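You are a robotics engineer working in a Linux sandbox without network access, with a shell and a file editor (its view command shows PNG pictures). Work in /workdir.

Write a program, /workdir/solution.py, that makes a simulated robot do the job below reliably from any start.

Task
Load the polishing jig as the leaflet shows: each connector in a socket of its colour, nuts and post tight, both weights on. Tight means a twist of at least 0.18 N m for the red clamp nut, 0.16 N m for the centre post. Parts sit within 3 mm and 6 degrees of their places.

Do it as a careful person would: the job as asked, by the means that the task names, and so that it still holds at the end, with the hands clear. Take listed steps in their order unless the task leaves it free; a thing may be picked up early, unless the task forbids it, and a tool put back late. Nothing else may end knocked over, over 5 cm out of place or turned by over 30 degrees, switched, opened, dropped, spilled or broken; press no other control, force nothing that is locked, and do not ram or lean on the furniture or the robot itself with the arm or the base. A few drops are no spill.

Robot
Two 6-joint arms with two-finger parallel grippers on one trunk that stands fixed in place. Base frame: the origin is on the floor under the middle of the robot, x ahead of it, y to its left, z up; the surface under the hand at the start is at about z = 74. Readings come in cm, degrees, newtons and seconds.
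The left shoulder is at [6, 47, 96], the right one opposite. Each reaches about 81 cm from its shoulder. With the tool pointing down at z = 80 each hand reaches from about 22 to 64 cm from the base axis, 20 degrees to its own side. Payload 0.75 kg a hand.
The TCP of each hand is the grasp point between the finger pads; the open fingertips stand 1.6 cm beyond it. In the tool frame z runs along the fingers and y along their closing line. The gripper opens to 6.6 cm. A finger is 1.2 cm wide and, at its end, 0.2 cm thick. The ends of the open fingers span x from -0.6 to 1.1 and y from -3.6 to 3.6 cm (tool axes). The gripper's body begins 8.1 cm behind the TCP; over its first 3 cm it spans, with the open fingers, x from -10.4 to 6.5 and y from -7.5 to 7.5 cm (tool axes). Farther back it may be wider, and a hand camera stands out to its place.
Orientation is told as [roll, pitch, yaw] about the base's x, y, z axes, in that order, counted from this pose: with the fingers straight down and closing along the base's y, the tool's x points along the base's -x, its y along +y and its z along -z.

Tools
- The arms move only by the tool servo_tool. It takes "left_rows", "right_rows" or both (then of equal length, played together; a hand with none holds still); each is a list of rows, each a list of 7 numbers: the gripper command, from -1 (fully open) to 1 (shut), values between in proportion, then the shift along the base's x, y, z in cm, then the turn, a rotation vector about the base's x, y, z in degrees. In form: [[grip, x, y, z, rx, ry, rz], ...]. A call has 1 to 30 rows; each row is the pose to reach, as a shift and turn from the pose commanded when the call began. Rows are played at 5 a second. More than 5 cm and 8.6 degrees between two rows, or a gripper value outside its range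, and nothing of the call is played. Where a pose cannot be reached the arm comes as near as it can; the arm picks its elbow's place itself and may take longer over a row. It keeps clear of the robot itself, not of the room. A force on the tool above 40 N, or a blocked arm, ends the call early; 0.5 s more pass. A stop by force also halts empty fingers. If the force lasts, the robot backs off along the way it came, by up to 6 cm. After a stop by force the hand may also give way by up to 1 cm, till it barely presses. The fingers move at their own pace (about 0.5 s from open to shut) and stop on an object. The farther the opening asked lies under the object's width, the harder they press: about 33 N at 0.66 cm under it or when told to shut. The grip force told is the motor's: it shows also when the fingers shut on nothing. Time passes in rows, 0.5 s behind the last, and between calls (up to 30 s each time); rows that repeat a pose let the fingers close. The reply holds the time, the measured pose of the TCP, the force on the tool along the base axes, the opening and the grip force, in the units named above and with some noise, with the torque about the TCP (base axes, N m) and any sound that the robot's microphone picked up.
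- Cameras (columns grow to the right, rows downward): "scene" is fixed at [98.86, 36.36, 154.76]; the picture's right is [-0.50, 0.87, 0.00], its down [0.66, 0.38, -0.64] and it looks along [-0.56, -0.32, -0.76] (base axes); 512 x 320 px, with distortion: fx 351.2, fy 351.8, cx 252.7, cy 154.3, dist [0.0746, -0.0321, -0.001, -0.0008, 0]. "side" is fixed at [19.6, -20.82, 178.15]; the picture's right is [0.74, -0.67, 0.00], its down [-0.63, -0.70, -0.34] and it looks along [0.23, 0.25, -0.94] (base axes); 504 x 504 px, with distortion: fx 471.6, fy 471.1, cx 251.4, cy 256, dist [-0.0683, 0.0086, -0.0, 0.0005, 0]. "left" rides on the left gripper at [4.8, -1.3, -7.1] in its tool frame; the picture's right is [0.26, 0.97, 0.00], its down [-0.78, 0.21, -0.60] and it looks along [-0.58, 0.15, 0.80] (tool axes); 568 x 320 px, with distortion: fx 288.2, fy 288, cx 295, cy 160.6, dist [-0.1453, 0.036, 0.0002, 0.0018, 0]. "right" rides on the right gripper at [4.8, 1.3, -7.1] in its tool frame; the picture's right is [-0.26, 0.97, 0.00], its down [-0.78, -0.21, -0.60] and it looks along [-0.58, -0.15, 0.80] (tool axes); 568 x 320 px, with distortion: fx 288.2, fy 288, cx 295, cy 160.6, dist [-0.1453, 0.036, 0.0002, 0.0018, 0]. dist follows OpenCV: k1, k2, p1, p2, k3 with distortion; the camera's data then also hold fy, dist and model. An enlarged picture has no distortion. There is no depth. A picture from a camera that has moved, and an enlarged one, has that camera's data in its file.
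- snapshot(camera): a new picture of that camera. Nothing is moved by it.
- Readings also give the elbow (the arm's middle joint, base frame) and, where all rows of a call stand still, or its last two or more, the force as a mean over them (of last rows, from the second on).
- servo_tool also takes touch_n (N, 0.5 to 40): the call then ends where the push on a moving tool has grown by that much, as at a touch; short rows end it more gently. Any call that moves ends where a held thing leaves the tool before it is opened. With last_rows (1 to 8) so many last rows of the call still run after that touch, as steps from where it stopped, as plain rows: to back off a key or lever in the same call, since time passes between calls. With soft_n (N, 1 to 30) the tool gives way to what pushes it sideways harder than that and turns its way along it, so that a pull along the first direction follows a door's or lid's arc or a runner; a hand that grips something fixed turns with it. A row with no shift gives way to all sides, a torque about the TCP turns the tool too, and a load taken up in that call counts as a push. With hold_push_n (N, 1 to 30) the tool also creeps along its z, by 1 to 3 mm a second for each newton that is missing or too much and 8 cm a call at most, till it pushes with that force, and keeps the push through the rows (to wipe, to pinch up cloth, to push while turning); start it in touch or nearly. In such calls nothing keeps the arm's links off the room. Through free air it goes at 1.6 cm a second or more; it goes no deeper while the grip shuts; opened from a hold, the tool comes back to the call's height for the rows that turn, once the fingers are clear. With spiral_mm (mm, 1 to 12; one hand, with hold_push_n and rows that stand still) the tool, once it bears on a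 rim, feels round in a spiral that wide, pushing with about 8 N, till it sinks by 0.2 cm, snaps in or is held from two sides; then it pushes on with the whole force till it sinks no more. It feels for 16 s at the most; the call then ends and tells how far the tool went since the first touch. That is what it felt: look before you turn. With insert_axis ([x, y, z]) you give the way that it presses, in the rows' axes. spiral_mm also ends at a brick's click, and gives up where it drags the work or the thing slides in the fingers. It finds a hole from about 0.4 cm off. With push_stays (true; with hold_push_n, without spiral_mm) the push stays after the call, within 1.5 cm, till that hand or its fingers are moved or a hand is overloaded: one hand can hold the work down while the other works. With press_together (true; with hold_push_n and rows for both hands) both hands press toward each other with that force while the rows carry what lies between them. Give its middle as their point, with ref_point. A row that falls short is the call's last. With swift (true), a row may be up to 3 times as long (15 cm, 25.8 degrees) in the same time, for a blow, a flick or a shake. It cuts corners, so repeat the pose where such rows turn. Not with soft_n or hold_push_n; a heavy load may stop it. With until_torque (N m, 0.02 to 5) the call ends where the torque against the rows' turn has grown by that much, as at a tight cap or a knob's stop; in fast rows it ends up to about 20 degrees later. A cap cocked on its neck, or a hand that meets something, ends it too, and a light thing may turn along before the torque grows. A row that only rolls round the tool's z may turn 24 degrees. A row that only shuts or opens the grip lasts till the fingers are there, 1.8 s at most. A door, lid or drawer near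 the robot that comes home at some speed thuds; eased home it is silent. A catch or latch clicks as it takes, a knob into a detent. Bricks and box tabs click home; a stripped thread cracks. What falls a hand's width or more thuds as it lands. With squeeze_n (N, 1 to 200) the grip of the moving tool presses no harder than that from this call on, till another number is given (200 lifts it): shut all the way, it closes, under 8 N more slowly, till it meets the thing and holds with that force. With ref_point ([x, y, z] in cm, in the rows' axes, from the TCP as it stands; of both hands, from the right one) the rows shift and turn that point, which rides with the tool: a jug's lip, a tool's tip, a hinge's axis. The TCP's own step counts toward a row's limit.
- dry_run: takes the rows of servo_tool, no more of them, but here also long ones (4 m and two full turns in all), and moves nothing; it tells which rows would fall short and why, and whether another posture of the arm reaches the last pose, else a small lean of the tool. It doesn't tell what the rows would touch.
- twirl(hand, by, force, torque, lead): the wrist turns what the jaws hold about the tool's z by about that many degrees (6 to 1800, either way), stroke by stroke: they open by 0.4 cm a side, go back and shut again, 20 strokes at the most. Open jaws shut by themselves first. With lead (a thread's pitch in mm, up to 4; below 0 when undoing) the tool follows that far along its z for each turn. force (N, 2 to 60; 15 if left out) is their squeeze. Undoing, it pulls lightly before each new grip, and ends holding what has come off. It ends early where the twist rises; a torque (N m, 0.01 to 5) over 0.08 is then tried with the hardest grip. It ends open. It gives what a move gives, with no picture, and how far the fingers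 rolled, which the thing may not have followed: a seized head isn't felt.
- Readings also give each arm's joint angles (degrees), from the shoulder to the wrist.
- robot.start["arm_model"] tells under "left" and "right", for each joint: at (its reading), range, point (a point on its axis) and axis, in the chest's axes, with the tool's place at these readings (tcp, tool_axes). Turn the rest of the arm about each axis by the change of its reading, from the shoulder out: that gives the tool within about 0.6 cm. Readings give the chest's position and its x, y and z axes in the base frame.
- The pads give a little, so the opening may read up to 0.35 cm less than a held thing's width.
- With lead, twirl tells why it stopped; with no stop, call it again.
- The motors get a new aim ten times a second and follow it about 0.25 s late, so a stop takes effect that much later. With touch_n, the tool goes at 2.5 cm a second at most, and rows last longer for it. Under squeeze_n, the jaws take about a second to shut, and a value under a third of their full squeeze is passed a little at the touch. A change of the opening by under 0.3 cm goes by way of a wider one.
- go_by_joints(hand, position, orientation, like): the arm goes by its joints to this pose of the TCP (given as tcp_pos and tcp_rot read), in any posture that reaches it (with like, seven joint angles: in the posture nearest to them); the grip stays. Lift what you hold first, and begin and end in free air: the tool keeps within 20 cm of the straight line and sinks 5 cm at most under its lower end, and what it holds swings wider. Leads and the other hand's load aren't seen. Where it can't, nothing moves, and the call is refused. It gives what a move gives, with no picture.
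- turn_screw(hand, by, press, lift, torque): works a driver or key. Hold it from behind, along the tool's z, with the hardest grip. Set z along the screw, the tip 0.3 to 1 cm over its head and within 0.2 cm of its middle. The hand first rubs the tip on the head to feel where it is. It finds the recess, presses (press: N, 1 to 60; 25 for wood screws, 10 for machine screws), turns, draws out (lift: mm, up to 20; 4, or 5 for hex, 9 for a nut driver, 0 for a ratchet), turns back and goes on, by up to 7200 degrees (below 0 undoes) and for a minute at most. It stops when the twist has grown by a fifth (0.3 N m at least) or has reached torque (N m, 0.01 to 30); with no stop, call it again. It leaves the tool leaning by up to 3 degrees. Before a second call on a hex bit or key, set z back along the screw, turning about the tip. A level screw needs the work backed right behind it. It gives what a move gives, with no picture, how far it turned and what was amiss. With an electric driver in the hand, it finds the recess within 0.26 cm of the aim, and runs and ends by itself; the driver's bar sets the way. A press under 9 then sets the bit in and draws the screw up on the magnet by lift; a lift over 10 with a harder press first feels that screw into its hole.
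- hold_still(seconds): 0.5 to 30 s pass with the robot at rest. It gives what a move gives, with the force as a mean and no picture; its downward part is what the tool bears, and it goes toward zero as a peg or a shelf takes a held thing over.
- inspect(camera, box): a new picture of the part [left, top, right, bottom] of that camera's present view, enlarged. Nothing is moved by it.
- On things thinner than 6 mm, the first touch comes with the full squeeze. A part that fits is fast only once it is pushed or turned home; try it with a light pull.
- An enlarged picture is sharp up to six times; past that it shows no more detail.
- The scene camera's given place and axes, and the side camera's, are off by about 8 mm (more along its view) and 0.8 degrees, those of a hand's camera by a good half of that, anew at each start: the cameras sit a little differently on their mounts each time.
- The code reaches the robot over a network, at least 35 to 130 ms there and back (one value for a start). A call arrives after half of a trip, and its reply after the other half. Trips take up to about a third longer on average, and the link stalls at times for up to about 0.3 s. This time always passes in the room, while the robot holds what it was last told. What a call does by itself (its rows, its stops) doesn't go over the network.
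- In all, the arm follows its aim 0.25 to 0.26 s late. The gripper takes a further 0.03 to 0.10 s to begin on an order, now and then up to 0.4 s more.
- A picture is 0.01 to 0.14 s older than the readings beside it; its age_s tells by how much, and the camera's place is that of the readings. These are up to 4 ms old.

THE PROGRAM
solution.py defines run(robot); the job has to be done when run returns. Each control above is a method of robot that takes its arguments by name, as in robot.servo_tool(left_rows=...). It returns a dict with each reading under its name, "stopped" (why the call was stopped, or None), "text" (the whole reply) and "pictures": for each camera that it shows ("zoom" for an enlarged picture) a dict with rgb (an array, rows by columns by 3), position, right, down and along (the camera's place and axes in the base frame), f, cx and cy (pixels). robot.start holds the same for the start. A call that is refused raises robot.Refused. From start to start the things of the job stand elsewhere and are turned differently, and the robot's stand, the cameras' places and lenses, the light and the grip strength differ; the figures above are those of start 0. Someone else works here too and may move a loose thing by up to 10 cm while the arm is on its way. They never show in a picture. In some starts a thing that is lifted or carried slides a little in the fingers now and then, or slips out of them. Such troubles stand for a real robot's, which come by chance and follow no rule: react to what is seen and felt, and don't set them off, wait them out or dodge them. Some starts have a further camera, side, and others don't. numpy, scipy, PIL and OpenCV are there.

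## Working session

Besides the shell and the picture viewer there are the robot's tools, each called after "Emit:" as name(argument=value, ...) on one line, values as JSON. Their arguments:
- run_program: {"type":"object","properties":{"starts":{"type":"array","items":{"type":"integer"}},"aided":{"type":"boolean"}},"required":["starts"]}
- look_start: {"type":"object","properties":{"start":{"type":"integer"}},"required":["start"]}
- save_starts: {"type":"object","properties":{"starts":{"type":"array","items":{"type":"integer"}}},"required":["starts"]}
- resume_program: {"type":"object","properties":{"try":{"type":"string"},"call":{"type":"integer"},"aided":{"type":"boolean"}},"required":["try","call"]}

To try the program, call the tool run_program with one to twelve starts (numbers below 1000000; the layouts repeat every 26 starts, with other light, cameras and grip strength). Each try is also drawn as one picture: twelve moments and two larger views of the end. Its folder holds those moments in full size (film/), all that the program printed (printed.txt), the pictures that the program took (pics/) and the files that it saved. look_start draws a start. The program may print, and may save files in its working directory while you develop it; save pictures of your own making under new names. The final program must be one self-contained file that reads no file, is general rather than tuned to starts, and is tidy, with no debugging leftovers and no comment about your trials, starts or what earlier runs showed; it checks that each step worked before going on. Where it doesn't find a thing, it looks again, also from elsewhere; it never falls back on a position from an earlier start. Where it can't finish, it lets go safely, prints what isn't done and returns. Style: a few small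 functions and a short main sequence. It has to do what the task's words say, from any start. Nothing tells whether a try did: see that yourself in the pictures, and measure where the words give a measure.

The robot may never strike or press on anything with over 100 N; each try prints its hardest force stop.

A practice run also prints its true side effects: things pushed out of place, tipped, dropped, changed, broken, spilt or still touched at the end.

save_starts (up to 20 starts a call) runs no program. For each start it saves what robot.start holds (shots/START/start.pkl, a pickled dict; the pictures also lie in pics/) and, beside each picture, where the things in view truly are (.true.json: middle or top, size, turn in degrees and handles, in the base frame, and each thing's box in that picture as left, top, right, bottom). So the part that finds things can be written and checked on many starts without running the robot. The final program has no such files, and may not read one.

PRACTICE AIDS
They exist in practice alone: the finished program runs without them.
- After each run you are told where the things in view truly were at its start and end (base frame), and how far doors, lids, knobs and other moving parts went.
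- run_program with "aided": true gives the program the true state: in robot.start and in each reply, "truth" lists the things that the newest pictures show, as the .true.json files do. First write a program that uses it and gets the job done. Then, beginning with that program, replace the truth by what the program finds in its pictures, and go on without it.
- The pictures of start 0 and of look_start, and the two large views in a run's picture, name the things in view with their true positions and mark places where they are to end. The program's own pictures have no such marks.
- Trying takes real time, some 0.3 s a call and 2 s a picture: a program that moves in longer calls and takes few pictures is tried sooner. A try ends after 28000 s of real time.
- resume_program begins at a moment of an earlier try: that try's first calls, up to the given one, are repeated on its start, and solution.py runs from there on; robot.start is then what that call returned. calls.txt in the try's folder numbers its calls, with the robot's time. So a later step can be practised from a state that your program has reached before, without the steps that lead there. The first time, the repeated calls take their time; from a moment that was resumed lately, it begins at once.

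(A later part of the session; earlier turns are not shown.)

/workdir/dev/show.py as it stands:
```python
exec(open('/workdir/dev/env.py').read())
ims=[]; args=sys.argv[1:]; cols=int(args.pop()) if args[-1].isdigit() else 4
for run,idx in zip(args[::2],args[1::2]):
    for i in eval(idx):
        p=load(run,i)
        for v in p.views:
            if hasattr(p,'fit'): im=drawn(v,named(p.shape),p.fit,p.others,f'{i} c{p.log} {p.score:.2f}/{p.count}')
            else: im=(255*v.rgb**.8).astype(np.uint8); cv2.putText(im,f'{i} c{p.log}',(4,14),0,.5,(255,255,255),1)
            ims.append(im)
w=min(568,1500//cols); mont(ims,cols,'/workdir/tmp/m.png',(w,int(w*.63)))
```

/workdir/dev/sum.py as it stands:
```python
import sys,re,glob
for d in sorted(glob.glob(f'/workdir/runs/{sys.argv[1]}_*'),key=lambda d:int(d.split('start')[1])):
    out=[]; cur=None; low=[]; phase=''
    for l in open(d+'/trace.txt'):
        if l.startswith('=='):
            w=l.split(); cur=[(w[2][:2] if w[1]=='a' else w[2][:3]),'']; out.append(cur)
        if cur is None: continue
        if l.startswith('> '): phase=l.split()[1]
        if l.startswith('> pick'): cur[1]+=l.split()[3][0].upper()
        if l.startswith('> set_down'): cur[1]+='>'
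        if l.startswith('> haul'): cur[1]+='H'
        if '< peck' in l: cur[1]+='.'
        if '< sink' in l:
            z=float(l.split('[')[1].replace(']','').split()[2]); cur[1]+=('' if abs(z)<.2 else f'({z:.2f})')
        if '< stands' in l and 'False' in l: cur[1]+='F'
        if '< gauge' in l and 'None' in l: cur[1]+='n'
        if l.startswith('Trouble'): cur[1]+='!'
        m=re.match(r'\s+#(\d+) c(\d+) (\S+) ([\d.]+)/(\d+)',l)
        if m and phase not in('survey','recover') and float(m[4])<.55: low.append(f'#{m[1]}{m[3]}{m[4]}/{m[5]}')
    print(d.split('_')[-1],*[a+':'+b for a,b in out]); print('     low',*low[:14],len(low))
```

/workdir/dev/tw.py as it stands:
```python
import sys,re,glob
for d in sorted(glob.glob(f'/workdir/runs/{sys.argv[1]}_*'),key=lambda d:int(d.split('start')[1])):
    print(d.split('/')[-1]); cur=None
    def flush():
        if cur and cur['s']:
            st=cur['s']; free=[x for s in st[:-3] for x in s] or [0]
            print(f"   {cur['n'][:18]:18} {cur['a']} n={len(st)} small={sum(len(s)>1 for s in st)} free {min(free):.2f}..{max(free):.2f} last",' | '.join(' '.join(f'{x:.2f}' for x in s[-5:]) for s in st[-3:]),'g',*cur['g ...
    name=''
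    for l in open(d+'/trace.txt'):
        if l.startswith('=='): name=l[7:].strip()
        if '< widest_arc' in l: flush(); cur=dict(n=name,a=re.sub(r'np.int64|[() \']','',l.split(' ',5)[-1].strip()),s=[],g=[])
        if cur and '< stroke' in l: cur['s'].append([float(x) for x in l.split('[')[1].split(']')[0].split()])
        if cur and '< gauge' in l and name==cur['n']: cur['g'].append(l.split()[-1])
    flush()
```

```bash
cd /workdir; python3 dev/sum.py 034; python3 dev/tw.py 034 | tail -40; for r in runs/034_*; do echo $r picks $(grep -c "^> pick" $r/trace.txt) pecks $(grep -c "< peck" $r/trace.txt); done; grep -n -B12 -A3 "Trouble" runs/034_start103/trace.txt | cut -c1-200
```

```text
start20 bl:L. bl:L. be:L. be:L. te:L. te:L.(0.98). bar:L. bar:L. bar:L. nut:R. nut:R. nut:R. cen:R. low:R.(0.56). upp:R.
     low #90rack*0.26/174 #104rack*0.31/630 #118rack*0.37/433 #132rack*0.29/315 #146rack*0.36/480 #160rack*0.31/544 #364jig*0.00/0 7
start103 bl:L>L. bl:L. be:L. be:L. te:L. te:L. bar:L. bar:L. bar:L. nut:L!R. nut:R. nut:R>L. cen:R. low:R. upp:R.
     low #105rack*0.24/273 #119rack*0.34/685 #133rack*0.45/518 #147rack*0.43/280 #161rack*0.42/433 #175rack*0.40/507 #224nut*0.00/287 #376jig*0.00/0 #388jig*0.00/0 9
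start114 bl:R>L. bl:L. be:L. be:L. te:L. te:L. bar:L.(2.02).(2.07). bar:R. bar:L. nut:L. nut:R. nut:R. cen:R. low:L. upp:R.
     low #104rack*0.27/536 #118rack*0.27/188 #132rack*0.37/423 #146rack*0.37/291 #160rack*0.24/487 #174rack*0.35/282 #382jig*0.00/0 7
start118 bl:L. bl:L. be:L. be:L. te:L. te:L. bar:L. bar:R. bar:L. nut:R. nut:R. nut:R. cen:R. low:L. upp:R.
     low #88rack*0.22/149 #102rack*0.37/604 #116rack*0.26/328 #130rack*0.35/679 #144rack*0.41/484 #153teal**0.52/213 #154teal**0.42/198 #155teal**0.54/209 #162rack*0.29/539 #172teal**0.46/227 #218jig*0.28/541 #220jig*0.30/505 #298jig*0.21/216 #301jig*0.21/210 19
start119 bl:HL>R.(1.10).. bl:L>R. be:L. be:L.. te:L. te:L>R. bar:R. bar:R. bar:R. nut:R. nut:R. nut:L>R. cen:R. low:R. upp:R.
     low #99rack*0.38/431 #126rack*0.33/419 #145rack*0.25/424 #159rack*0.11/213 #177rack*0.17/253 #191rack*0.35/449 #206teal**0.46/180 #207teal**0.45/186 #414jig*0.00/0 9
start120 bl:R>R. bl:L. be:L... be:L. te:L.(1.03).(0.93). te:L>R. bar:R. bar:L. bar:L>R. nut:R. nut:RR. nut:R. cen:R. low:R. upp:R.
     low #105rack*0.30/535 #119rack*0.32/546 #133rack*0.32/680 #155rack*0.21/239 #169rack*0.35/528 #191rack*0.23/492 #269jig*0.45/752 #272jig*0.46/748 #275jig*0.42/746 #278jig*0.42/754 #281jig*0.42/741 #284jig*0.44/753 #395weight*0.54/196 13
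034_start20
   nut at the blue co left,40,0,-90 n=21 small=6 free -0.05..0.11 last -0.03 0.04 0.02 0.04 0.05 | -0.02 0.08 0.10 0.19 0.37 | 0.23 0.28 0.17 0.26 0.27 g 0.16 0.03 0.04
   nut at the beige c left,25,30,-105 n=15 small=3 free 0.02..0.08 last 0.01 -0.01 0.10 0.05 0.12 | 0.15 0.28 0.27 0.19 0.41 | 0.31 0.34 0.17 0.27 0.33 g 0.15 0.01 0.01
   nut at the teal co right,35,105,-15 n=16 small=3 free -0.02..0.09 last 0.01 | 0.07 0.07 0.12 0.16 0.31 | 0.33 0.12 0.28 0.26 0.23 g 0.14 0.03 0.01
   centre post c1103  left,40,15,-105 n=13 small=2 free -0.08..0.06 last 0.00 0.07 0.08 0.08 -0.04 | 0.00 0.05 0.17 0.21 0.40 | 0.35 g 0.14 0.01 0.0
034_start103
   nut at the blue co left,40,0,-90 n=21 small=3 free -0.03..0.06 last -0.01 0.07 0.06 -0.04 0.01 | 0.06 0.11 0.18 0.20 0.34 | 0.26 0.26 0.36 g 0.15 0.02 0.03
   nut at the beige c left,25,30,-105 n=15 small=3 free -0.04..0.02 last 0.03 0.05 0.06 0.03 0.00 | 0.26 0.31 0.23 0.19 0.27 | 0.26 0.20 0.21 0.31 0.14 g 0.15 0.03 0.02
   nut at the teal co right,35,105,-15 n=16 small=3 free -0.02..0.06 last -0.02 0.03 0.04 0.02 0.02 | 0.02 0.08 0.22 0.28 0.22 | 0.08 0.24 0.28 0.19 0.28 g 0.12 0.01 0.01
   centre post c1146  left,40,15,-105 n=14 small=2 free -0.01..0.08 last 0.14 | 0.14 0.32 0.30 0.14 0.37 | 0.39 g 0.19 0.05 0.05
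034_start114
   nut at the blue co left,40,0,-90 n=21 small=3 free -0.06..0.05 last 0.07 0.04 -0.01 0.06 0.07 | 0.03 0.12 0.15 0.23 0.38 | 0.32 0.38 g 0.14 0.01 0.06
   nut at the beige c left,25,30,-105 n=15 small=3 free -0.05..0.03 last 0.04 -0.01 0.04 0.03 0.08 | 0.13 0.19 0.35 | 0.11 0.31 0.23 0.25 0.36 g 0.16 0.04 0.04
   nut at the teal co right,35,105,-15 n=16 small=3 free -0.06..0.04 last 0.05 0.05 -0.01 0.01 0.05 | 0.01 0.09 0.14 0.29 0.28 | 0.26 0.29 0.14 0.33 0.23 g 0.12 0.02 0.02
   centre post c1102  left,40,15,-105 n=13 small=2 free -0.02..0.05 last -0.01 | 0.05 0.14 0.22 0.32 0.28 | 0.33 0.26 0.32 0.33 0.17 g 0.18 0.04 0.05
034_start118
   nut at the blue co left,40,0,-90 n=21 small=2 free -0.02..0.08 last 0.06 | 0.05 0.13 0.16 0.26 0.35 | 0.25 0.34 0.22 0.29 0.36 g 0.17 0.08 0.06
   nut at the beige c left,25,30,-105 n=15 small=3 free -0.04..0.04 last 0.01 0.03 0.08 0.07 0.13 | 0.25 0.18 0.32 0.24 0.14 | 0.16 0.23 0.32 0.11 0.25 g 0.15 0.01 -0.02
   nut at the teal co right,35,105,-15 n=17 small=4 free -0.01..0.06 last 0.06 0.06 0.02 0.03 0.12 | 0.16 0.29 0.29 0.38 | 0.31 0.27 0.32 0.21 0.26 g 0.12 0.02 -0.01
   centre post c1072  left,40,15,-105 n=13 small=1 free -0.05..0.08 last 0.04 | 0.38 | 0.17 0.37 g 0.21 0.07 0.03
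034_start119
   nut at the blue co right,45,75,-15 n=21 small=6 free -0.05..0.09 last -0.04 -0.02 0.01 0.01 0.08 | 0.05 0.04 0.17 0.32 0.30 | 0.12 0.22 0.32 0.15 0.34 g 0.11 0.02 -0.0
   nut at the beige c right,40,90,-15 n=18 small=5 free -0.02..0.08 last 0.08 0.04 0.00 0.09 0.03 | 0.03 0.05 0.05 0.28 0.26 | 0.22 0.39 g 0.18 0.08 0.01
   nut at the teal co right,25,105,-30 n=15 small=4 free -0.05..0.07 last 0.05 0.03 0.04 -0.01 0.04 | 0.09 0.25 0.38 | 0.20 0.41 g 0.12 -0.01 0.13
   centre post c1270  right,40,90,-15 n=15 small=2 free -0.04..0.04 last 0.00 | 0.18 0.34 0.45 | 0.18 0.35 g 0.2 0.07 -0.0
034_start120
   nut at the blue co right,30,105,-30 n=15 small=3 free -0.02..0.08 last 0.05 0.01 0.09 0.02 0.10 | 0.21 0.21 0.38 | 0.40 g 0.11 -0.02 -0.03
   nut at the beige c right,25,105,-30 n=15 small=2 free -0.01..0.05 last 0.02 0.04 0.00 0.01 0.04 | 0.09 0.27 0.36 | 0.36 g 0.14 0.03 -0.0
   nut at the teal co right,5,60,-75 n=15 small=4 free -0.06..0.07 last 0.03 0.05 0.04 0.05 0.13 | 0.21 0.34 0.43 | 0.23 0.35 g 0.15 0.01 0.04
   centre post c1184  right,15,105,-30 n=12 small=4 free -0.02..0.07 last 0.00 0.02 0.03 0.00 0.04 | 0.02 0.26 0.35 | 0.42 g 0.09 -0.03 -0.11
runs/034_start103 picks 18 pecks 15
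runs/034_start114 picks 16 pecks 17
runs/034_start118 picks 15 pecks 15
runs/034_start119 picks 19 pecks 18
runs/034_start120 picks 19 pecks 19
runs/034_start20 picks 15 pecks 17
325-    #220 c530 jig* 0.98/281 [ 0.03 -0.05 -0.   -0.02  0.16  0.05]
326-    #221 c531 jig* 0.90/641 [-0.04  0.05 -0.02 -0.01 -0.11 -0.01]
327-    #222 c532 bar** 0.90/438 [ 0.04 -0.06  0.02 -1.32 -0.08 -0.32]
328-  < gauge c532 0.02
329-  < stands c532 True
330-CHECKPOINT s9 532
331-== the nut at the blue connectors c532 tNone
332-  < clearing_leg c532 None
333-  < next_leg c532 cpu 90
334-> pick c532 left nut az135 sl35 [28.91 -1.3  73.95] tilt 0
335-    #223 c536 nut* 0.90/292 [ 0.    0.02  0.    0.14 -0.06 -0.  ]
336-    #224 c538 nut* 0.00/287 [-0. -0.  0.  0. -0. -0.]
337:Trouble with the nut at the blue connectors: the part is not where it was.
338-> recover c538 
339-> survey c544 []
340-> survey c544 []
```

```bash
cd /workdir && grep -n -E "#1(5[0-9]|6[0-9]|7[0-9]) |peck|miss_of|sink" runs/034_start118/trace.txt | sed -n '/#150/,/#179/p' | cut -c1-150; grep -n -E "#20[3-9] " runs/034_start119/trace.txt; grep -n -B6 -A10 "#395" runs/034_start120/trace.txt | cut -c1-150; python3 dev/show.py 034_start118 '[153,156,172,218]' 4
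```

```text
206:    #150 c302 jig* 0.91/733 [-0.   -0.    0.   -0.01 -0.03  0.01]
207:    #151 c302 teal** 0.66/227 [ 0.05 -0.02 -0.03 -0.08 -0.42 -0.25]
208:    #152 c302 teal** 0.65/227 [ 0.05 -0.03 -0.03 -0.11 -0.54 17.68]
209:    #153 c302 teal** 0.52/213 [ 0.06  0.2  -0.08  3.3   0.49 -2.88]
210:    #154 c302 teal** 0.42/198 [ 0.    0.11  0.03  0.58 -0.3   0.57]
211:    #155 c302 teal** 0.54/209 [  0.03   0.2   -0.1    3.35   1.91 -21.63]
212:  < miss_of c302 [0.08 0.52]
213:  < sink c306 [ 0.03 -0.03 -0.03 -0.06 -0.03 -0.05]
214:    #156 c309 jig* 0.97/787 [ 0.01  0.01 -0.04  0.01  0.02 -0.05]
215:    #157 c310 jig* 0.92/936 [-0.    0.01  0.01  0.    0.    0.01]
216:    #158 c311 teal** 0.81/356 [-0.01 -0.03  0.   -0.06 -0.26  0.27]
224:    #159 c314 rack* 0.90/453 [-0.08  0.01  0.03  0.1   0.    0.34]
225:    #160 c315 teal* 0.85/193 [ 0.02 -0.05 -0.01 -0.59 -0.45  1.19]
226:    #161 c317 teal* 0.95/196 [-0.01 -0.04 -0.01 -0.21  0.35 -1.4 ]
227:    #162 c321 rack* 0.29/539 [ 0.09  0.05  0.12 23.73 -2.83  1.76]
228:    #163 c322 teal* 0.80/172 [ 0.06 -0.06  0.01 -0.72 -0.81 -1.1 ]
230:    #164 c325 jig* 0.97/638 [-0.02 -0.02  0.03  0.08 -0.01  0.04]
231:    #165 c327 jig* 0.94/521 [ 0.01  0.03 -0.03 -0.01  0.01  0.07]
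232:    #166 c329 jig* 0.92/641 [-0.   -0.02  0.03 -0.04 -0.01 -0.06]
233:    #167 c329 teal** 0.85/324 [-0.08  0.02  0.02  0.04  0.51  0.68]
234:  < peck c341 [-0.07  0.09 -0.03  0.24  0.24  0.23]
235:    #168 c343 jig* 0.90/619 [-0.01 -0.02  0.02 -0.01 -0.02  0.01]
236:    #169 c343 teal** 0.70/261 [-0.06  0.04 -0.04  0.83  1.44  0.05]
237:    #170 c343 teal** 0.70/262 [-0.07  0.04 -0.04  1.26  1.36 18.05]
238:    #171 c343 teal** 0.58/233 [-0.03  0.16 -0.03  2.22  0.89 -5.82]
239:    #172 c343 teal** 0.46/227 [-0.16  0.   -0.01  0.23  1.78 18.99]
240:    #173 c343 teal** 0.67/252 [ -0.01   0.01  -0.02  -0.04   0.75 -36.67]
241:  < miss_of c343 [0.16 1.  ]
242:  < sink c349 [ 0.13 -0.14  0.06  0.77  1.16 -0.27]
243:    #174 c352 jig* 0.94/602 [-0.02 -0.01  0.03 -0.04 -0.04 -0.04]
244:    #175 c353 jig* 0.91/823 [ 0.03  0.03 -0.05  0.02  0.07 -0.02]
245:    #176 c354 teal** 0.91/329 [-0.01  0.02  0.   -0.02 -0.12 -0.52]
253:    #177 c357 bar* 0.98/305 [ 0.1   0.04 -0.12 -0.53 -0.24 -0.09]
254:    #178 c359 bar* 0.99/304 [ 0.05  0.04  0.04  0.15 -0.17 -0.13]
255:    #179 c363 bar* 0.96/226 [ 0.24  0.1   0.2  -0.09 -1.33  0.66]
296:    #203 c527 teal** 0.70/189 [-0.08  0.01  0.01  0.29  1.33 -0.54]
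297:    #204 c527 teal** 0.74/175 [-0.02 -0.02  0.03 -0.25 -0.15 17.01]
298:    #205 c527 teal** 0.75/210 [ -0.01   0.     0.03  -0.02  -0.3  -17.43]
299:    #206 c527 teal** 0.46/180 [-0.08  0.23  0.05  3.28  1.12  1.2 ]
300:    #207 c527 teal** 0.45/186 [-0.17  0.02  0.17  0.2   1.96  0.97]
303:    #208 c535 jig* 0.97/501 [-0.01 -0.01 -0.02  0.07  0.02  0.  ]
304:    #209 c536 jig* 0.93/812 [ 0.02  0.03  0.   -0.09  0.03  0.01]
658-CHECKPOINT s13 1340
659-== the lower weight c1340 tNone
660-  < clearing_leg c1340 None
661-  < next_leg c1340 cpu 199
662-> pick c1340 right weight az75 sl15 [ 28.82 -23.79  73.97] tilt 1
663-    #394 c1343 weight* 0.55/194 [ 0.16 -0.32  0.07  0.4   0.44 -0.16]
664:    #395 c1345 weight* 0.54/196 [ 0.02 -0.   -0.01  0.14 -0.21 -0.01]
665-    #396 c1349 weight* 0.77/193 [-0.15  0.07 -0.11  0.1  -0.72  0.04]
666-> insert c1349 the lower weight az160
667-    #397 c1352 jig* 0.86/295 [-0.06 -0.09 -0.06  0.31  0.4  -0.13]
668-    #398 c1354 jig* 0.87/129 [0.05 0.03 0.01 0.08 0.14 0.1 ]
669-    #399 c1356 jig* 0.88/637 [ 0.01  0.08  0.05 -0.14 -0.28  0.12]
670-    #400 c1356 weight** 0.80/349 [-0.11 -0.04  0.09  0.37  0.92 -0.06]
671-  < peck c1363 [-0.06 -0.06 -0.68 -0.33  0.16  0.16]
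672-    #401 c1365 jig* 0.89/658 [ 0.   -0.01  0.01 -0.1  -0.11 -0.04]
673-    #402 c1365 weight** 0.81/356 [ 0.02 -0.02 -0.01  0.06 -0.11  0.09]
674-  < miss_of c1365 [0.09 3.13]
```

View /workdir/tmp/m.png

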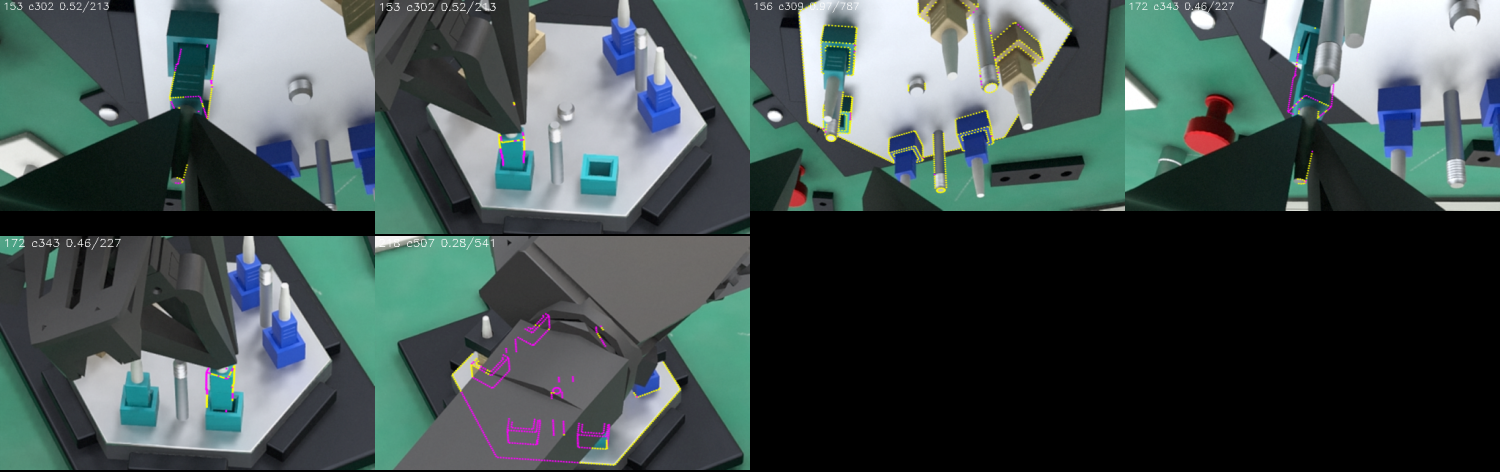

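```bash
cd /workdir && cat src/*.py > solution.py && cp solution.py tmp/final_b.py && python3 -m py_compile solution.py && (python3 -m pyflakes solution.py 2>&1 | head); awk 'length>120' solution.py | wc -l; grep -n -E "open\(|pickle|truth|start[0-9]|debug|TODO" solution.py; grep -n "print(" solution.py; diff tmp/final_a.py solution.py
```

```text
python3.13: No module named pyflakes
0
1778:        print(f"The fingers slip on {seat.name} at about {max(peaks):.2f} N m.")
1887:            print(f"Trouble with {seat.name}: {trouble}.")
1913:        print("The jig is loaded.")
1915:        print(f"Stopped: {trouble}. Not done: {', '.join(seat.name for seat in seats) or 'the whole job'}.")
214c214
< BLACK, RED, GOLD = np.array([0.14, 0.14, 0.15]), np.array([0.85, 0.1, 0.1]), np.array([0.9, 0.75, 0.3])
---
> BLACK, RED = np.array([0.14, 0.14, 0.15]), np.array([0.85, 0.1, 0.1])
279c279
<     shape.round(2.39, 1.32, 2.36, 1.37, GOLD, rims=(False, True), sides=False)
---
>     shape.round(2.39, 1.32, 2.36, 1.37, MIRROR, rims=(False, True), sides=False)
842a843,853
>     def fit_load(self, views, others):
>         """The load's pose in some views; if it does not fit well, it may have spun about its own axis."""
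>         firm, loose = self.slip(0.06, 0.04, 0.06, 1.5, 1.5, 1.5), self.slip(0.3, 0.1, 0.3, 5, 8, 6)
>         best = None
>         for angle in (0, -18, 18, -36, 36):
>             fit = find(views, self.held.shape, self.tool @ self.hold @ spin(2, angle), firm, others, 0.7, loose)
>             best = fit if best is None or fit.score > best.score + 0.1 else best
>             if best.score > 0.7:
>                 break
>         return best
> 
849c860
<         view, firm = self.view(points, 0.8), self.slip(0.06, 0.04, 0.06, 1.5, 1.5, 1.5)
---
>         views = [self.view(points, 0.8)]
851,857c862,867
<         fit = find([view], part.shape, part.T, firm, others, 0.7, self.slip(0.3, 0.1, 0.3, 3, 8, 4))
<         if fit.score > 0.45:
<             part.T = fit.T
<         if jig:
<             fit = Fit([view, *self.onlooker.views(jig, points, [*others, part])], part.shape, part.T, firm, others)
<             part.T = fit.T if fit.score > 0.45 else part.T
<         self.hold = inv(self.tool) @ part.T
---
>         views += self.onlooker.views(jig, points, [*others, part]) if jig else []
>         for count in range(len(views), 0, -1):
>             fit = self.fit_load(views[:count], others)
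>             if fit.score > 0.45:
>                 part.T, self.hold = fit.T, inv(self.tool) @ fit.T
>                 return
1314c1324
<         if fit.score < (0.62 if loose else 0.55) or fit.count < 60:
---
>         if fit.score < (0.7 if kind in PLASTIC else 0.62 if loose else 0.55) or fit.count < 60:
1484a1495,1501
> def lifts_along(hand, rack, things):
>     """Whether the rack is seen hanging on the connector that the hand has just raised from it."""
>     swing = lever(rack.T[:3, 3] - hand.held.T[:3, 3])
>     doubt = swing @ spread(0.2, 0.2, 0.3, 10, 10, 4) @ swing.T
>     return hand.sight(Thing(rack.shape, raised(rack.T, 2.7)), doubt, [t for t in things if t is not rack]).score > 0.6
> 
> 
1498c1515
<     if rack and tilt_of(hand.sight(rack, hand.unsure(rack.T) + SLID, things, KNOCKED).T) > 5:
---
>     if rack and lifts_along(hand, rack, things):
```

Emit:
run_program(starts=[136,137,138,139,140,141,142,143,144,145])

```text
start 136: the program ran to its end; ended at 2122 s after 1332 calls; force stops 0; side effects: none; picture: runs/035_start136/film.png
truly, at the start (base frame, cm): blue stub connector middle [56.7, 18.2, 76.9], turned -117.0 degrees; blue stub connector middle [58.6, 13.2, 76.9], turned -117.0 degrees; clamp bar middle [48.3, 26.8, 74.4], turned 102.0 degrees; beige stub connector middle [55.1, 15.0, 76.9], turned -117.0 degrees; beige stub connector middle [61.9, 19.6, 76.9], turned -117.0 degrees; clamp bar middle [36.0, 9.2, 74.4], turned -12.0 degrees; teal stub connector middle [58.4, 21.4, 76.9], turned -117.0 degrees; teal stub connector middle [60.3, 16.4, 76.9], turned -117.0 degrees; clamp bar middle [54.2, -28.2, 74.4], turned -86.0 degrees; ring weight middle [26.1, -28.5, 74.7], turned 90.0 degrees; ring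 weight middle [42.4, -45.8, 74.7], turned -126.0 degrees; red clamp nut middle [32.4, -7.0, 75.4], turned -62.0 degrees; red clamp nut middle [38.8, -18.5, 75.4], turned -78.0 degrees; red clamp nut middle [61.0, -26.2, 75.4], turned 118.0 degrees; centre post middle [61.3, -16.0, 79.8], turned 38.0 degrees; nut board middle [44.5, -26.5, 74.6], turned -90.0 degrees
truly, at the end (base frame, cm): blue stub connector middle [54.8, -4.9, 78.5], turned -91.0 degrees; blue stub connector middle [54.8, -1.2, 78.5], turned -91.0 degrees; clamp bar middle [49.0, -6.3, 79.1], turned 148.0 degrees; beige stub connector middle [47.5, -0.6, 78.5], turned -151.0 degrees; beige stub connector middle [50.8, 1.3, 78.5], turned -151.0 degrees; clamp bar middle [49.2, 0.3, 79.1], turned 29.0 degrees; teal stub connector middle [47.4, -5.3, 78.5], turned 149.0 degrees; teal stub connector middle [50.6, -7.2, 78.5], turned 148.0 degrees; clamp bar middle [54.8, -3.1, 79.1], turned -89.0 degrees; ring weight middle [51.0, -2.9, 86.1], turned -30.0 degrees; ring weight middle [51.1, -3.0, 84.7], turned 163.0 degrees; red clamp nut middle [49.2, 0.3, 80.9], turned 160.0 degrees; red clamp nut middle [54.8, -3.1, 80.9], turned -158.0 degrees; red clamp nut middle [49.0, -6.3, 80.9], turned 43.0 degrees; centre post middle [51.0, -3.0, 82.0], turned 87.0 degrees; nut board middle [44.5, -26.5, 74.6], turned -90.0 degrees
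The jig is loaded.

start 137: the program ran to its end; ended at 2066 s after 1320 calls; force stops 0; side effects: none; picture: runs/035_start137/film.png
truly, at the start (base frame, cm): blue stub connector middle [45.9, 24.6, 76.9], turned -70.0 degrees; blue stub connector middle [50.9, 22.5, 76.9], turned -70.0 degrees; clamp bar middle [66.5, 26.7, 74.4], turned -176.0 degrees; beige stub connector middle [47.2, 21.2, 76.9], turned -70.0 degrees; beige stub connector middle [48.5, 29.3, 76.9], turned -70.0 degrees; clamp bar middle [65.2, 10.1, 74.4], turned -16.0 degrees; teal stub connector middle [44.7, 28.0, 76.9], turned -70.0 degrees; teal stub connector middle [49.7, 25.9, 76.9], turned -70.0 degrees; clamp bar middle [40.2, 1.1, 74.4], turned -73.0 degrees; ring weight middle [61.0, -12.8, 74.7], turned -147.0 degrees; ring weight middle [55.3, -23.9, 74.7], turned -88.0 degrees; red clamp nut middle [48.4, -26.4, 75.4], turned 167.0 degrees; red clamp nut middle [33.5, -27.3, 76.0], turned 180.0 degrees; red clamp nut middle [33.4, -9.1, 75.4], turned -170.0 degrees; centre post middle [58.4, -34.5, 79.8], turned -146.0 degrees; nut board middle [35.1, -21.7, 74.6], turned -117.0 degrees
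truly, at the end (base frame, cm): blue stub connector middle [54.8, 0.1, 78.5], turned -91.0 degrees; blue stub connector middle [54.8, 3.8, 78.5], turned -91.0 degrees; clamp bar middle [54.8, 2.0, 79.1], turned 90.0 degrees; beige stub connector middle [47.5, 4.4, 78.5], turned 29.0 degrees; beige stub connector middle [50.8, 6.3, 78.5], turned 29.0 degrees; clamp bar middle [49.0, -1.2, 79.1], turned -30.0 degrees; teal stub connector middle [50.7, -2.2, 78.5], turned 149.0 degrees; teal stub connector middle [47.4, -0.2, 78.5], turned -33.0 degrees; clamp bar middle [49.1, 5.3, 79.1], turned 29.0 degrees; ring weight middle [51.0, 2.1, 86.1], turned -149.0 degrees; ring weight middle [51.1, 2.0, 84.7], turned -118.0 degrees; red clamp nut middle [49.0, -1.3, 80.9], turned 170.0 degrees; red clamp nut middle [49.2, 5.3, 80.9], turned 99.0 degrees; red clamp nut middle [54.8, 1.9, 80.9], turned -144.0 degrees; centre post middle [51.0, 2.0, 82.0], turned -74.0 degrees; nut board middle [35.1, -21.7, 74.6], turned -117.0 degrees
The jig is loaded.

start 138: the program ran to its end; ended at 2062 s after 1281 calls; force stops 0; side effects: none; picture: runs/035_start138/film.png
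truly, at the start (base frame, cm): blue stub connector middle [56.0, 25.2, 76.9], turned -91.0 degrees; blue stub connector middle [59.9, 21.5, 76.9], turned -91.0 degrees; clamp bar middle [41.0, 26.4, 74.4], turned -115.0 degrees; beige stub connector middle [55.9, 21.6, 76.9], turned -91.0 degrees; beige stub connector middle [60.1, 28.7, 76.9], turned -91.0 degrees; clamp bar middle [37.7, 40.7, 74.4], turned 69.0 degrees; teal stub connector middle [56.1, 28.8, 76.9], turned -91.0 degrees; teal stub connector middle [60.0, 25.1, 76.9], turned -91.0 degrees; clamp bar middle [62.1, 12.5, 74.4], turned 4.0 degrees; ring weight middle [61.9, -13.0, 74.7], turned 92.0 degrees; ring weight middle [68.1, -28.4, 74.7], turned 112.0 degrees; red clamp nut middle [54.0, -29.0, 75.4], turned 154.0 degrees; red clamp nut middle [34.5, -27.0, 75.4], turned -97.0 degrees; red clamp nut middle [50.6, -39.3, 75.4], turned 70.0 degrees; centre post middle [37.1, -11.9, 79.8], turned 75.0 degrees; nut board middle [44.5, -21.5, 74.6], turned -90.0 degrees
truly, at the end (base frame, cm): blue stub connector middle [54.8, 0.0, 78.5], turned -91.0 degrees; blue stub connector middle [54.8, 3.8, 78.5], turned -91.0 degrees; clamp bar middle [54.7, 2.0, 79.1], turned 90.0 degrees; beige stub connector middle [50.8, 6.2, 78.5], turned -151.0 degrees; beige stub connector middle [47.5, 4.4, 78.5], turned -151.0 degrees; clamp bar middle [49.2, 5.3, 79.1], turned -151.0 degrees; teal stub connector middle [47.4, -0.2, 78.5], turned -31.0 degrees; teal stub connector middle [50.7, -2.2, 78.5], turned -31.0 degrees; clamp bar middle [49.0, -1.2, 79.1], turned -31.0 degrees; ring weight middle [51.0, 2.1, 86.1], turned 69.0 degrees; ring weight middle [51.0, 2.1, 84.7], turned 154.0 degrees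; red clamp nut middle [49.0, -1.3, 80.9], turned 88.0 degrees; red clamp nut middle [49.2, 5.3, 80.9], turned -170.0 degrees; red clamp nut middle [54.8, 1.9, 80.9], turned 29.0 degrees; centre post middle [51.0, 2.0, 82.0], turned 8.0 degrees; nut board middle [44.5, -21.5, 74.6], turned -90.0 degrees
The jig is loaded.

start 139: the program ran to its end; ended at 1904 s after 1218 calls; force stops 0; side effects: none; picture: runs/035_start139/film.png
truly, at the start (base frame, cm): blue stub connector middle [38.5, 16.1, 76.9], turned -114.0 degrees; blue stub connector middle [40.7, 11.2, 76.9], turned -114.0 degrees; clamp bar middle [54.7, 26.4, 74.4], turned -135.0 degrees; beige stub connector middle [37.1, 12.8, 76.9], turned -114.0 degrees; beige stub connector middle [43.6, 17.8, 76.9], turned -114.0 degrees; clamp bar middle [35.4, -8.9, 74.4], turned -21.0 degrees; teal stub connector middle [39.9, 19.4, 76.9], turned -114.0 degrees; teal stub connector middle [42.2, 14.5, 76.9], turned -114.0 degrees; clamp bar middle [64.5, 19.0, 74.4], turned -82.0 degrees; ring weight middle [57.9, -37.2, 74.7], turned -90.0 degrees; ring weight middle [64.9, -46.3, 74.7], turned -149.0 degrees; red clamp nut middle [59.8, -24.4, 75.4], turned -173.0 degrees; red clamp nut middle [59.0, 6.4, 75.4], turned -162.0 degrees; red clamp nut middle [57.7, -49.6, 75.4], turned -99.0 degrees; centre post middle [63.9, -8.7, 79.8], turned 58.0 degrees; connector rack middle [40.3, 15.3, 74.7], turned -114.0 degrees
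truly, at the end (base frame, cm): blue stub connector middle [54.8, -6.2, 78.5], turned -91.0 degrees; blue stub connector middle [54.7, -9.9, 78.5], turned -91.0 degrees; clamp bar middle [49.2, -4.7, 79.1], turned -151.0 degrees; beige stub connector middle [50.8, -3.8, 78.5], turned -151.0 degrees; beige stub connector middle [47.5, -5.6, 78.5], turned -151.0 degrees; clamp bar middle [54.8, -8.0, 79.1], turned 90.0 degrees; teal stub connector middle [47.4, -10.3, 78.5], turned -31.0 degrees; teal stub connector middle [50.7, -12.2, 78.5], turned 149.0 degrees; clamp bar middle [49.0, -11.2, 79.1], turned -31.0 degrees; ring weight middle [51.1, -8.0, 84.7], turned -88.0 degrees; ring weight middle [51.1, -8.0, 86.1], turned -104.0 degrees; red clamp nut middle [49.2, -4.7, 80.9], turned 166.0 degrees; red clamp nut middle [49.0, -11.3, 80.9], turned -179.0 degrees; red clamp nut middle [54.8, -8.1, 80.9], turned -109.0 degrees; centre post middle [51.0, -8.0, 82.0], turned 123.0 degrees; nut board middle [44.5, -31.5, 74.6], turned -90.0 degrees
The jig is loaded.

start 140: the program ran to its end; ended at 2130 s after 1354 calls; force stops 0; side effects: none; picture: runs/035_start140/film.png
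truly, at the start (base frame, cm): blue stub connector middle [43.2, 28.4, 76.9], turned -113.0 degrees; blue stub connector middle [45.4, 23.5, 76.9], turned -113.0 degrees; clamp bar middle [56.8, 16.1, 74.4], turned 34.0 degrees; beige stub connector middle [41.8, 25.1, 76.9], turned -113.0 degrees; beige stub connector middle [48.2, 30.2, 76.9], turned -113.0 degrees; clamp bar middle [62.9, 23.4, 74.4], turned 131.0 degrees; teal stub connector middle [44.5, 31.7, 76.9], turned -113.0 degrees; teal stub connector middle [46.8, 26.8, 76.9], turned -113.0 degrees; clamp bar middle [60.7, -16.7, 74.4], turned 47.0 degrees; ring weight middle [61.8, -4.8, 74.7], turned 50.0 degrees; ring weight middle [56.2, -29.2, 74.7], turned -96.0 degrees; red clamp nut middle [29.4, -10.1, 75.4], turned -6.0 degrees; red clamp nut middle [43.1, -29.0, 76.0], turned 35.0 degrees; red clamp nut middle [50.0, -25.6, 75.4], turned 36.0 degrees; centre post middle [30.8, -27.8, 79.8], turned -110.0 degrees; connector rack middle [45.0, 27.6, 74.7], turned -113.0 degrees
truly, at the end (base frame, cm): blue stub connector middle [54.8, 0.0, 78.5], turned -91.0 degrees; blue stub connector middle [54.8, 3.8, 78.5], turned -91.0 degrees; clamp bar middle [49.0, -1.2, 79.1], turned -30.0 degrees; beige stub connector middle [50.8, 6.2, 78.5], turned -151.0 degrees; beige stub connector middle [47.5, 4.4, 78.5], turned -152.0 degrees; clamp bar middle [54.8, 1.9, 79.1], turned 90.0 degrees; teal stub connector middle [50.7, -2.2, 78.5], turned 149.0 degrees; teal stub connector middle [47.4, -0.2, 78.5], turned 149.0 degrees; clamp bar middle [49.2, 5.4, 79.1], turned 28.0 degrees; ring weight middle [51.1, 2.0, 84.7], turned 93.0 degrees; ring weight middle [51.0, 2.0, 86.1], turned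 -109.0 degrees; red clamp nut middle [54.8, 1.9, 80.9], turned 26.0 degrees; red clamp nut middle [49.2, 5.3, 80.9], turned -25.0 degrees; red clamp nut middle [49.0, -1.3, 80.9], turned 84.0 degrees; centre post middle [51.0, 2.0, 82.0], turned 170.0 degrees; connector rack middle [45.0, 27.7, 74.7], turned -114.0 degrees
Trouble with the bar on the beige connectors: the part is not where it was.
The jig is loaded.

start 141: the program ran to its end; ended at 2175 s after 1349 calls; force stops 0; side effects: none; picture: runs/035_start141/film.png
truly, at the start (base frame, cm): blue stub connector middle [47.1, 13.7, 76.9], turned -104.0 degrees; blue stub connector middle [50.1, 9.2, 76.9], turned -104.0 degrees; clamp bar middle [67.2, 21.4, 74.4], turned 74.0 degrees; beige stub connector middle [46.2, 10.2, 76.9], turned -104.0 degrees; beige stub connector middle [51.8, 16.2, 76.9], turned -104.0 degrees; clamp bar middle [31.9, 12.4, 74.4], turned -12.0 degrees; teal stub connector middle [47.9, 17.2, 76.9], turned -104.0 degrees; teal stub connector middle [51.0, 12.7, 76.9], turned -104.0 degrees; clamp bar middle [60.9, -21.3, 74.4], turned 156.0 degrees; ring weight middle [52.8, -38.4, 74.7], turned 160.0 degrees; ring weight middle [70.0, -50.2, 74.7], turned 148.0 degrees; red clamp nut middle [62.3, 3.9, 75.4], turned -12.0 degrees; red clamp nut middle [62.0, -29.6, 75.4], turned -66.0 degrees; red clamp nut middle [61.2, -1.3, 75.4], turned 156.0 degrees; centre post middle [58.5, 8.8, 79.8], turned 171.0 degrees; nut board middle [44.5, -31.5, 74.6], turned -90.0 degrees
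truly, at the end (base frame, cm): blue stub connector middle [54.8, -6.2, 78.5], turned -91.0 degrees; blue stub connector middle [54.8, -10.0, 78.5], turned -91.0 degrees; clamp bar middle [49.0, -11.3, 79.1], turned 148.0 degrees; beige stub connector middle [50.8, -3.7, 78.5], turned -151.0 degrees; beige stub connector middle [47.5, -5.6, 78.5], turned -151.0 degrees; clamp bar middle [49.2, -4.6, 79.1], turned 29.0 degrees; teal stub connector middle [47.4, -10.3, 78.5], turned 149.0 degrees; teal stub connector middle [50.6, -12.2, 78.5], turned -32.0 degrees; clamp bar middle [54.9, -8.1, 79.1], turned -89.0 degrees; ring weight middle [51.1, -8.0, 84.7], turned 143.0 degrees; ring weight middle [51.1, -8.0, 86.1], turned -141.0 degrees; red clamp nut middle [49.0, -11.3, 80.9], turned -58.0 degrees; red clamp nut middle [49.2, -4.7, 80.9], turned -12.0 degrees; red clamp nut middle [54.8, -8.1, 80.9], turned 62.0 degrees; centre post middle [51.0, -8.0, 82.0], turned 83.0 degrees; nut board middle [44.5, -31.5, 74.6], turned -90.0 degrees
The jig is loaded.

start 142: the program ran to its end; ended at 2214 s after 1305 calls; force stops 0; side effects: none; picture: runs/035_start142/film.png
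truly, at the start (base frame, cm): blue stub connector middle [47.3, 24.6, 76.9], turned -75.0 degrees; blue stub connector middle [52.1, 22.1, 76.9], turned -75.0 degrees; clamp bar middle [55.8, 49.6, 74.4], turned 30.0 degrees; beige stub connector middle [48.2, 21.1, 76.9], turned -75.0 degrees; beige stub connector middle [50.2, 29.1, 76.9], turned -75.0 degrees; clamp bar middle [51.2, 40.6, 74.4], turned -137.0 degrees; teal stub connector middle [46.3, 28.0, 76.9], turned -75.0 degrees; teal stub connector middle [51.1, 25.6, 76.9], turned -75.0 degrees; clamp bar middle [71.2, 34.1, 74.4], turned -60.0 degrees; ring weight middle [57.6, -18.6, 74.7], turned -39.0 degrees; ring weight middle [35.6, 1.4, 74.7], turned -119.0 degrees; red clamp nut middle [69.1, 13.9, 75.4], turned 95.0 degrees; red clamp nut middle [42.1, 11.0, 75.4], turned 6.0 degrees; red clamp nut middle [35.2, -25.5, 75.4], turned 61.0 degrees; centre post middle [68.8, -27.8, 79.8], turned 167.0 degrees; connector rack middle [49.2, 25.1, 74.7], turned -75.0 degrees
truly, at the end (base frame, cm): blue stub connector middle [59.8, 5.0, 78.5], turned -91.0 degrees; blue stub connector middle [59.8, 8.8, 78.5], turned -91.0 degrees; clamp bar middle [59.8, 7.0, 79.1], turned 90.0 degrees; beige stub connector middle [52.5, 9.4, 78.5], turned 29.0 degrees; beige stub connector middle [55.8, 11.2, 78.5], turned 29.0 degrees; clamp bar middle [54.2, 10.3, 79.1], turned -151.0 degrees; teal stub connector middle [52.4, 4.8, 78.5], turned -31.0 degrees; teal stub connector middle [55.7, 2.8, 78.5], turned -31.0 degrees; clamp bar middle [54.1, 3.8, 79.1], turned -31.0 degrees; ring weight middle [56.1, 7.0, 86.1], turned -76.0 degrees; ring weight middle [56.0, 6.9, 84.7], turned -46.0 degrees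; red clamp nut middle [54.2, 10.3, 80.9], turned 135.0 degrees; red clamp nut middle [59.8, 6.9, 80.9], turned -55.0 degrees; red clamp nut middle [54.0, 3.7, 80.9], turned -10.0 degrees; centre post middle [56.0, 7.0, 82.0], turned -11.0 degrees; connector rack middle [49.4, 24.9, 74.7], turned -75.0 degrees
The jig is loaded.

start 143: the program ran to its end; ended at 2431 s after 1571 calls; force stops 0; side effects: none; picture: runs/035_start143/film.png
truly, at the start (base frame, cm): blue stub connector middle [53.9, 19.1, 76.9], turned -78.0 degrees; blue stub connector middle [58.6, 16.4, 76.9], turned -78.0 degrees; clamp bar middle [51.8, 38.4, 74.4], turned 127.0 degrees; beige stub connector middle [54.7, 15.6, 76.9], turned -78.0 degrees; beige stub connector middle [57.1, 23.5, 76.9], turned -78.0 degrees; clamp bar middle [42.2, -11.3, 74.4], turned -76.0 degrees; teal stub connector middle [53.2, 22.6, 76.9], turned -78.0 degrees; teal stub connector middle [57.9, 19.9, 76.9], turned -78.0 degrees; clamp bar middle [35.2, 18.1, 74.4], turned 88.0 degrees; ring weight middle [36.4, -24.5, 74.7], turned 37.0 degrees; ring weight middle [67.2, -14.3, 74.7], turned 102.0 degrees; red clamp nut middle [68.1, -29.0, 75.4], turned 82.0 degrees; red clamp nut middle [62.3, -28.1, 75.4], turned 180.0 degrees; red clamp nut middle [69.1, -38.2, 75.4], turned 104.0 degrees; centre post middle [43.5, -37.3, 79.8], turned -96.0 degrees; nut board middle [49.5, -26.5, 74.6], turned -90.0 degrees
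truly, at the end (base frame, cm): blue stub connector middle [59.8, -4.9, 78.5], turned -91.0 degrees; blue stub connector middle [59.8, -1.2, 78.5], turned -90.0 degrees; clamp bar middle [54.1, 0.3, 79.1], turned 30.0 degrees; beige stub connector middle [55.8, 1.3, 78.5], turned -151.0 degrees; beige stub connector middle [52.5, -0.6, 78.5], turned -151.0 degrees; clamp bar middle [59.8, -3.0, 79.1], turned -89.0 degrees; teal stub connector middle [52.4, -5.3, 78.5], turned -31.0 degrees; teal stub connector middle [55.7, -7.2, 78.5], turned -31.0 degrees; clamp bar middle [54.0, -6.3, 79.1], turned 149.0 degrees; ring weight middle [56.0, -3.0, 84.7], turned -38.0 degrees; ring weight middle [56.1, -3.0, 86.1], turned 115.0 degrees; red clamp nut middle [54.0, -6.3, 80.9], turned 70.0 degrees; red clamp nut middle [59.8, -3.1, 80.9], turned 146.0 degrees; red clamp nut middle [54.2, 0.3, 80.9], turned 171.0 degrees; centre post middle [56.0, -3.0, 82.0], turned -135.0 degrees; nut board middle [49.5, -26.5, 74.6], turned -90.0 degrees
Trouble with the bar on the teal connectors: the part is not where it was.
Trouble with the upper weight: the arm was stopped in row 8 (right hand): the held thing left the tool; the commanded pose is now the measured one.
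The jig is loaded.

start 144: the program ran to its end; ended at 2128 s after 1328 calls; force stops 0; side effects: none; picture: runs/035_start144/film.png
truly, at the start (base frame, cm): blue stub connector middle [42.7, 24.5, 76.9], turned -96.0 degrees; blue stub connector middle [46.3, 20.5, 76.9], turned -96.0 degrees; clamp bar middle [59.8, 32.8, 74.4], turned 0.0 degrees; beige stub connector middle [42.3, 20.9, 76.9], turned -96.0 degrees; beige stub connector middle [47.0, 27.7, 76.9], turned -96.0 degrees; clamp bar middle [63.1, 6.5, 74.4], turned -102.0 degrees; teal stub connector middle [43.1, 28.1, 76.9], turned -96.0 degrees; teal stub connector middle [46.7, 24.1, 76.9], turned -96.0 degrees; clamp bar middle [62.9, -10.7, 74.4], turned -28.0 degrees; ring weight middle [32.2, -27.1, 74.7], turned -84.0 degrees; ring weight middle [31.5, 3.5, 74.7], turned 103.0 degrees; red clamp nut middle [45.2, -9.4, 75.4], turned 10.0 degrees; red clamp nut middle [56.7, -9.8, 75.4], turned -65.0 degrees; red clamp nut middle [38.2, -21.2, 75.4], turned -17.0 degrees; centre post middle [61.9, -16.6, 79.8], turned -16.0 degrees; connector rack middle [44.7, 24.3, 74.7], turned -96.0 degrees
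truly, at the end (base frame, cm): blue stub connector middle [54.9, 3.8, 78.5], turned -91.0 degrees; blue stub connector middle [54.8, 0.1, 78.5], turned -91.0 degrees; clamp bar middle [54.9, 2.0, 79.1], turned -92.0 degrees; beige stub connector middle [50.8, 6.3, 78.5], turned 29.0 degrees; beige stub connector middle [47.5, 4.5, 78.5], turned 29.0 degrees; clamp bar middle [49.0, -1.2, 79.1], turned -31.0 degrees; teal stub connector middle [47.4, -0.2, 78.5], turned -31.0 degrees; teal stub connector middle [50.7, -2.2, 78.5], turned -31.0 degrees; clamp bar middle [49.2, 5.4, 79.1], turned 30.0 degrees; ring weight middle [51.0, 2.0, 86.1], turned -145.0 degrees; ring weight middle [51.0, 1.9, 84.7], turned 162.0 degrees; red clamp nut middle [49.2, 5.3, 80.9], turned 17.0 degrees; red clamp nut middle [49.0, -1.3, 80.9], turned -74.0 degrees; red clamp nut middle [54.8, 1.9, 80.9], turned -101.0 degrees; centre post middle [51.0, 2.0, 82.0], turned 50.0 degrees; connector rack middle [44.4, 24.4, 74.7], turned -95.0 degrees
Trouble with the bar on the teal connectors: the arm was stopped in row 7 (left hand): the held thing left the tool; the commanded pose is now the measured one.
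The jig is loaded.

start 145: the program ran to its end; ended at 976 s after 641 calls; force stops 0; side effects: none; picture: runs/035_start145/film.png
truly, at the start (base frame, cm): blue stub connector middle [52.2, 19.8, 76.9], turned -122.0 degrees; blue stub connector middle [53.7, 14.7, 76.9], turned -122.0 degrees; clamp bar middle [44.2, 2.4, 74.4], turned -92.0 degrees; beige stub connector middle [50.3, 16.8, 76.9], turned -122.0 degrees; beige stub connector middle [57.5, 20.8, 76.9], turned -122.0 degrees; clamp bar middle [43.1, -8.1, 74.4], turned -128.0 degrees; teal stub connector middle [54.1, 22.9, 76.9], turned -122.0 degrees; teal stub connector middle [55.6, 17.7, 76.9], turned -122.0 degrees; clamp bar middle [66.8, -8.4, 74.4], turned -71.0 degrees; ring weight middle [66.6, -19.5, 74.7], turned -112.0 degrees; ring weight middle [50.5, -47.7, 74.7], turned -102.0 degrees; red clamp nut middle [62.4, 5.3, 75.4], turned 62.0 degrees; red clamp nut middle [36.0, -17.2, 75.4], turned 97.0 degrees; red clamp nut middle [75.1, -50.0, 75.4], turned 176.0 degrees; centre post middle [60.0, -35.6, 79.8], turned 144.0 degrees; connector rack middle [53.9, 18.8, 74.7], turned -122.0 degrees
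truly, at the end (base frame, cm): blue stub connector middle [59.8, -9.9, 78.5], turned -90.0 degrees; blue stub connector middle [59.8, -6.1, 78.5], turned 90.0 degrees; clamp bar middle [54.1, -4.6, 79.1], turned -150.0 degrees; beige stub connector middle [55.8, -3.8, 78.5], turned -150.0 degrees; beige stub connector middle [52.5, -5.7, 78.5], turned -150.0 degrees; clamp bar middle [59.8, -8.0, 79.1], turned -90.0 degrees; teal stub connector middle [52.5, -10.4, 78.5], turned 151.0 degrees; teal stub connector middle [55.8, -12.2, 78.5], turned 152.0 degrees; clamp bar middle [68.6, -3.1, 74.4], turned -70.0 degrees; ring weight middle [66.6, -19.5, 74.7], turned -112.0 degrees; ring weight middle [50.5, -47.7, 74.7], turned -102.0 degrees; red clamp nut middle [62.4, 5.3, 75.4], turned 62.0 degrees; red clamp nut middle [36.0, -17.2, 75.4], turned 97.0 degrees; red clamp nut middle [75.1, -50.0, 75.4], turned 176.0 degrees; centre post middle [60.0, -35.6, 79.8], turned 144.0 degrees; connector rack middle [54.0, 18.7, 74.7], turned -121.0 degrees
Trouble with a blue connector: the part is not where it was.
Trouble with the bar on the teal connectors: no way to reach it.
Trouble with the bar on the teal connectors: no way to reach it.
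Trouble with the bar on the teal connectors: no way to reach it.
Trouble with the bar on the teal connectors: no way to reach it.
Trouble with the bar on the teal connectors: no way to reach it.
Trouble with the bar on the teal connectors: no way to reach it.
Trouble with the bar on the teal connectors: no way to reach it.
Trouble with the bar on the teal connectors: no way to reach it.
Trouble with the bar on the teal connectors: no way to reach it.
Trouble with the bar on the teal connectors: no way to reach it.
Trouble with the bar on the teal connectors: no way to reach it.
Trouble with the bar on the teal connectors: no way to reach it.
Trouble with the bar on the teal connectors: no way to reach it.
Trouble with the bar on the teal connectors: no way to reach it.
Trouble with the bar on the teal connectors: no way to reach it.
Trouble with the bar on the teal connectors: no way to reach it.
Trouble with the bar on the teal connectors: no way to reach it.
Trouble with the bar on the teal connectors: no way to reach it.
Trouble with the bar on the teal connectors: no way to reach it.
Trouble with the bar on the teal connectors: no way to reach it.
Stopped: it did not work in several tries. Not done: the bar on the teal connectors, the nut at the blue connectors, the nut at the beige connectors, the nut at the teal connectors, the centre post, the lower weight, the upper weight.
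```

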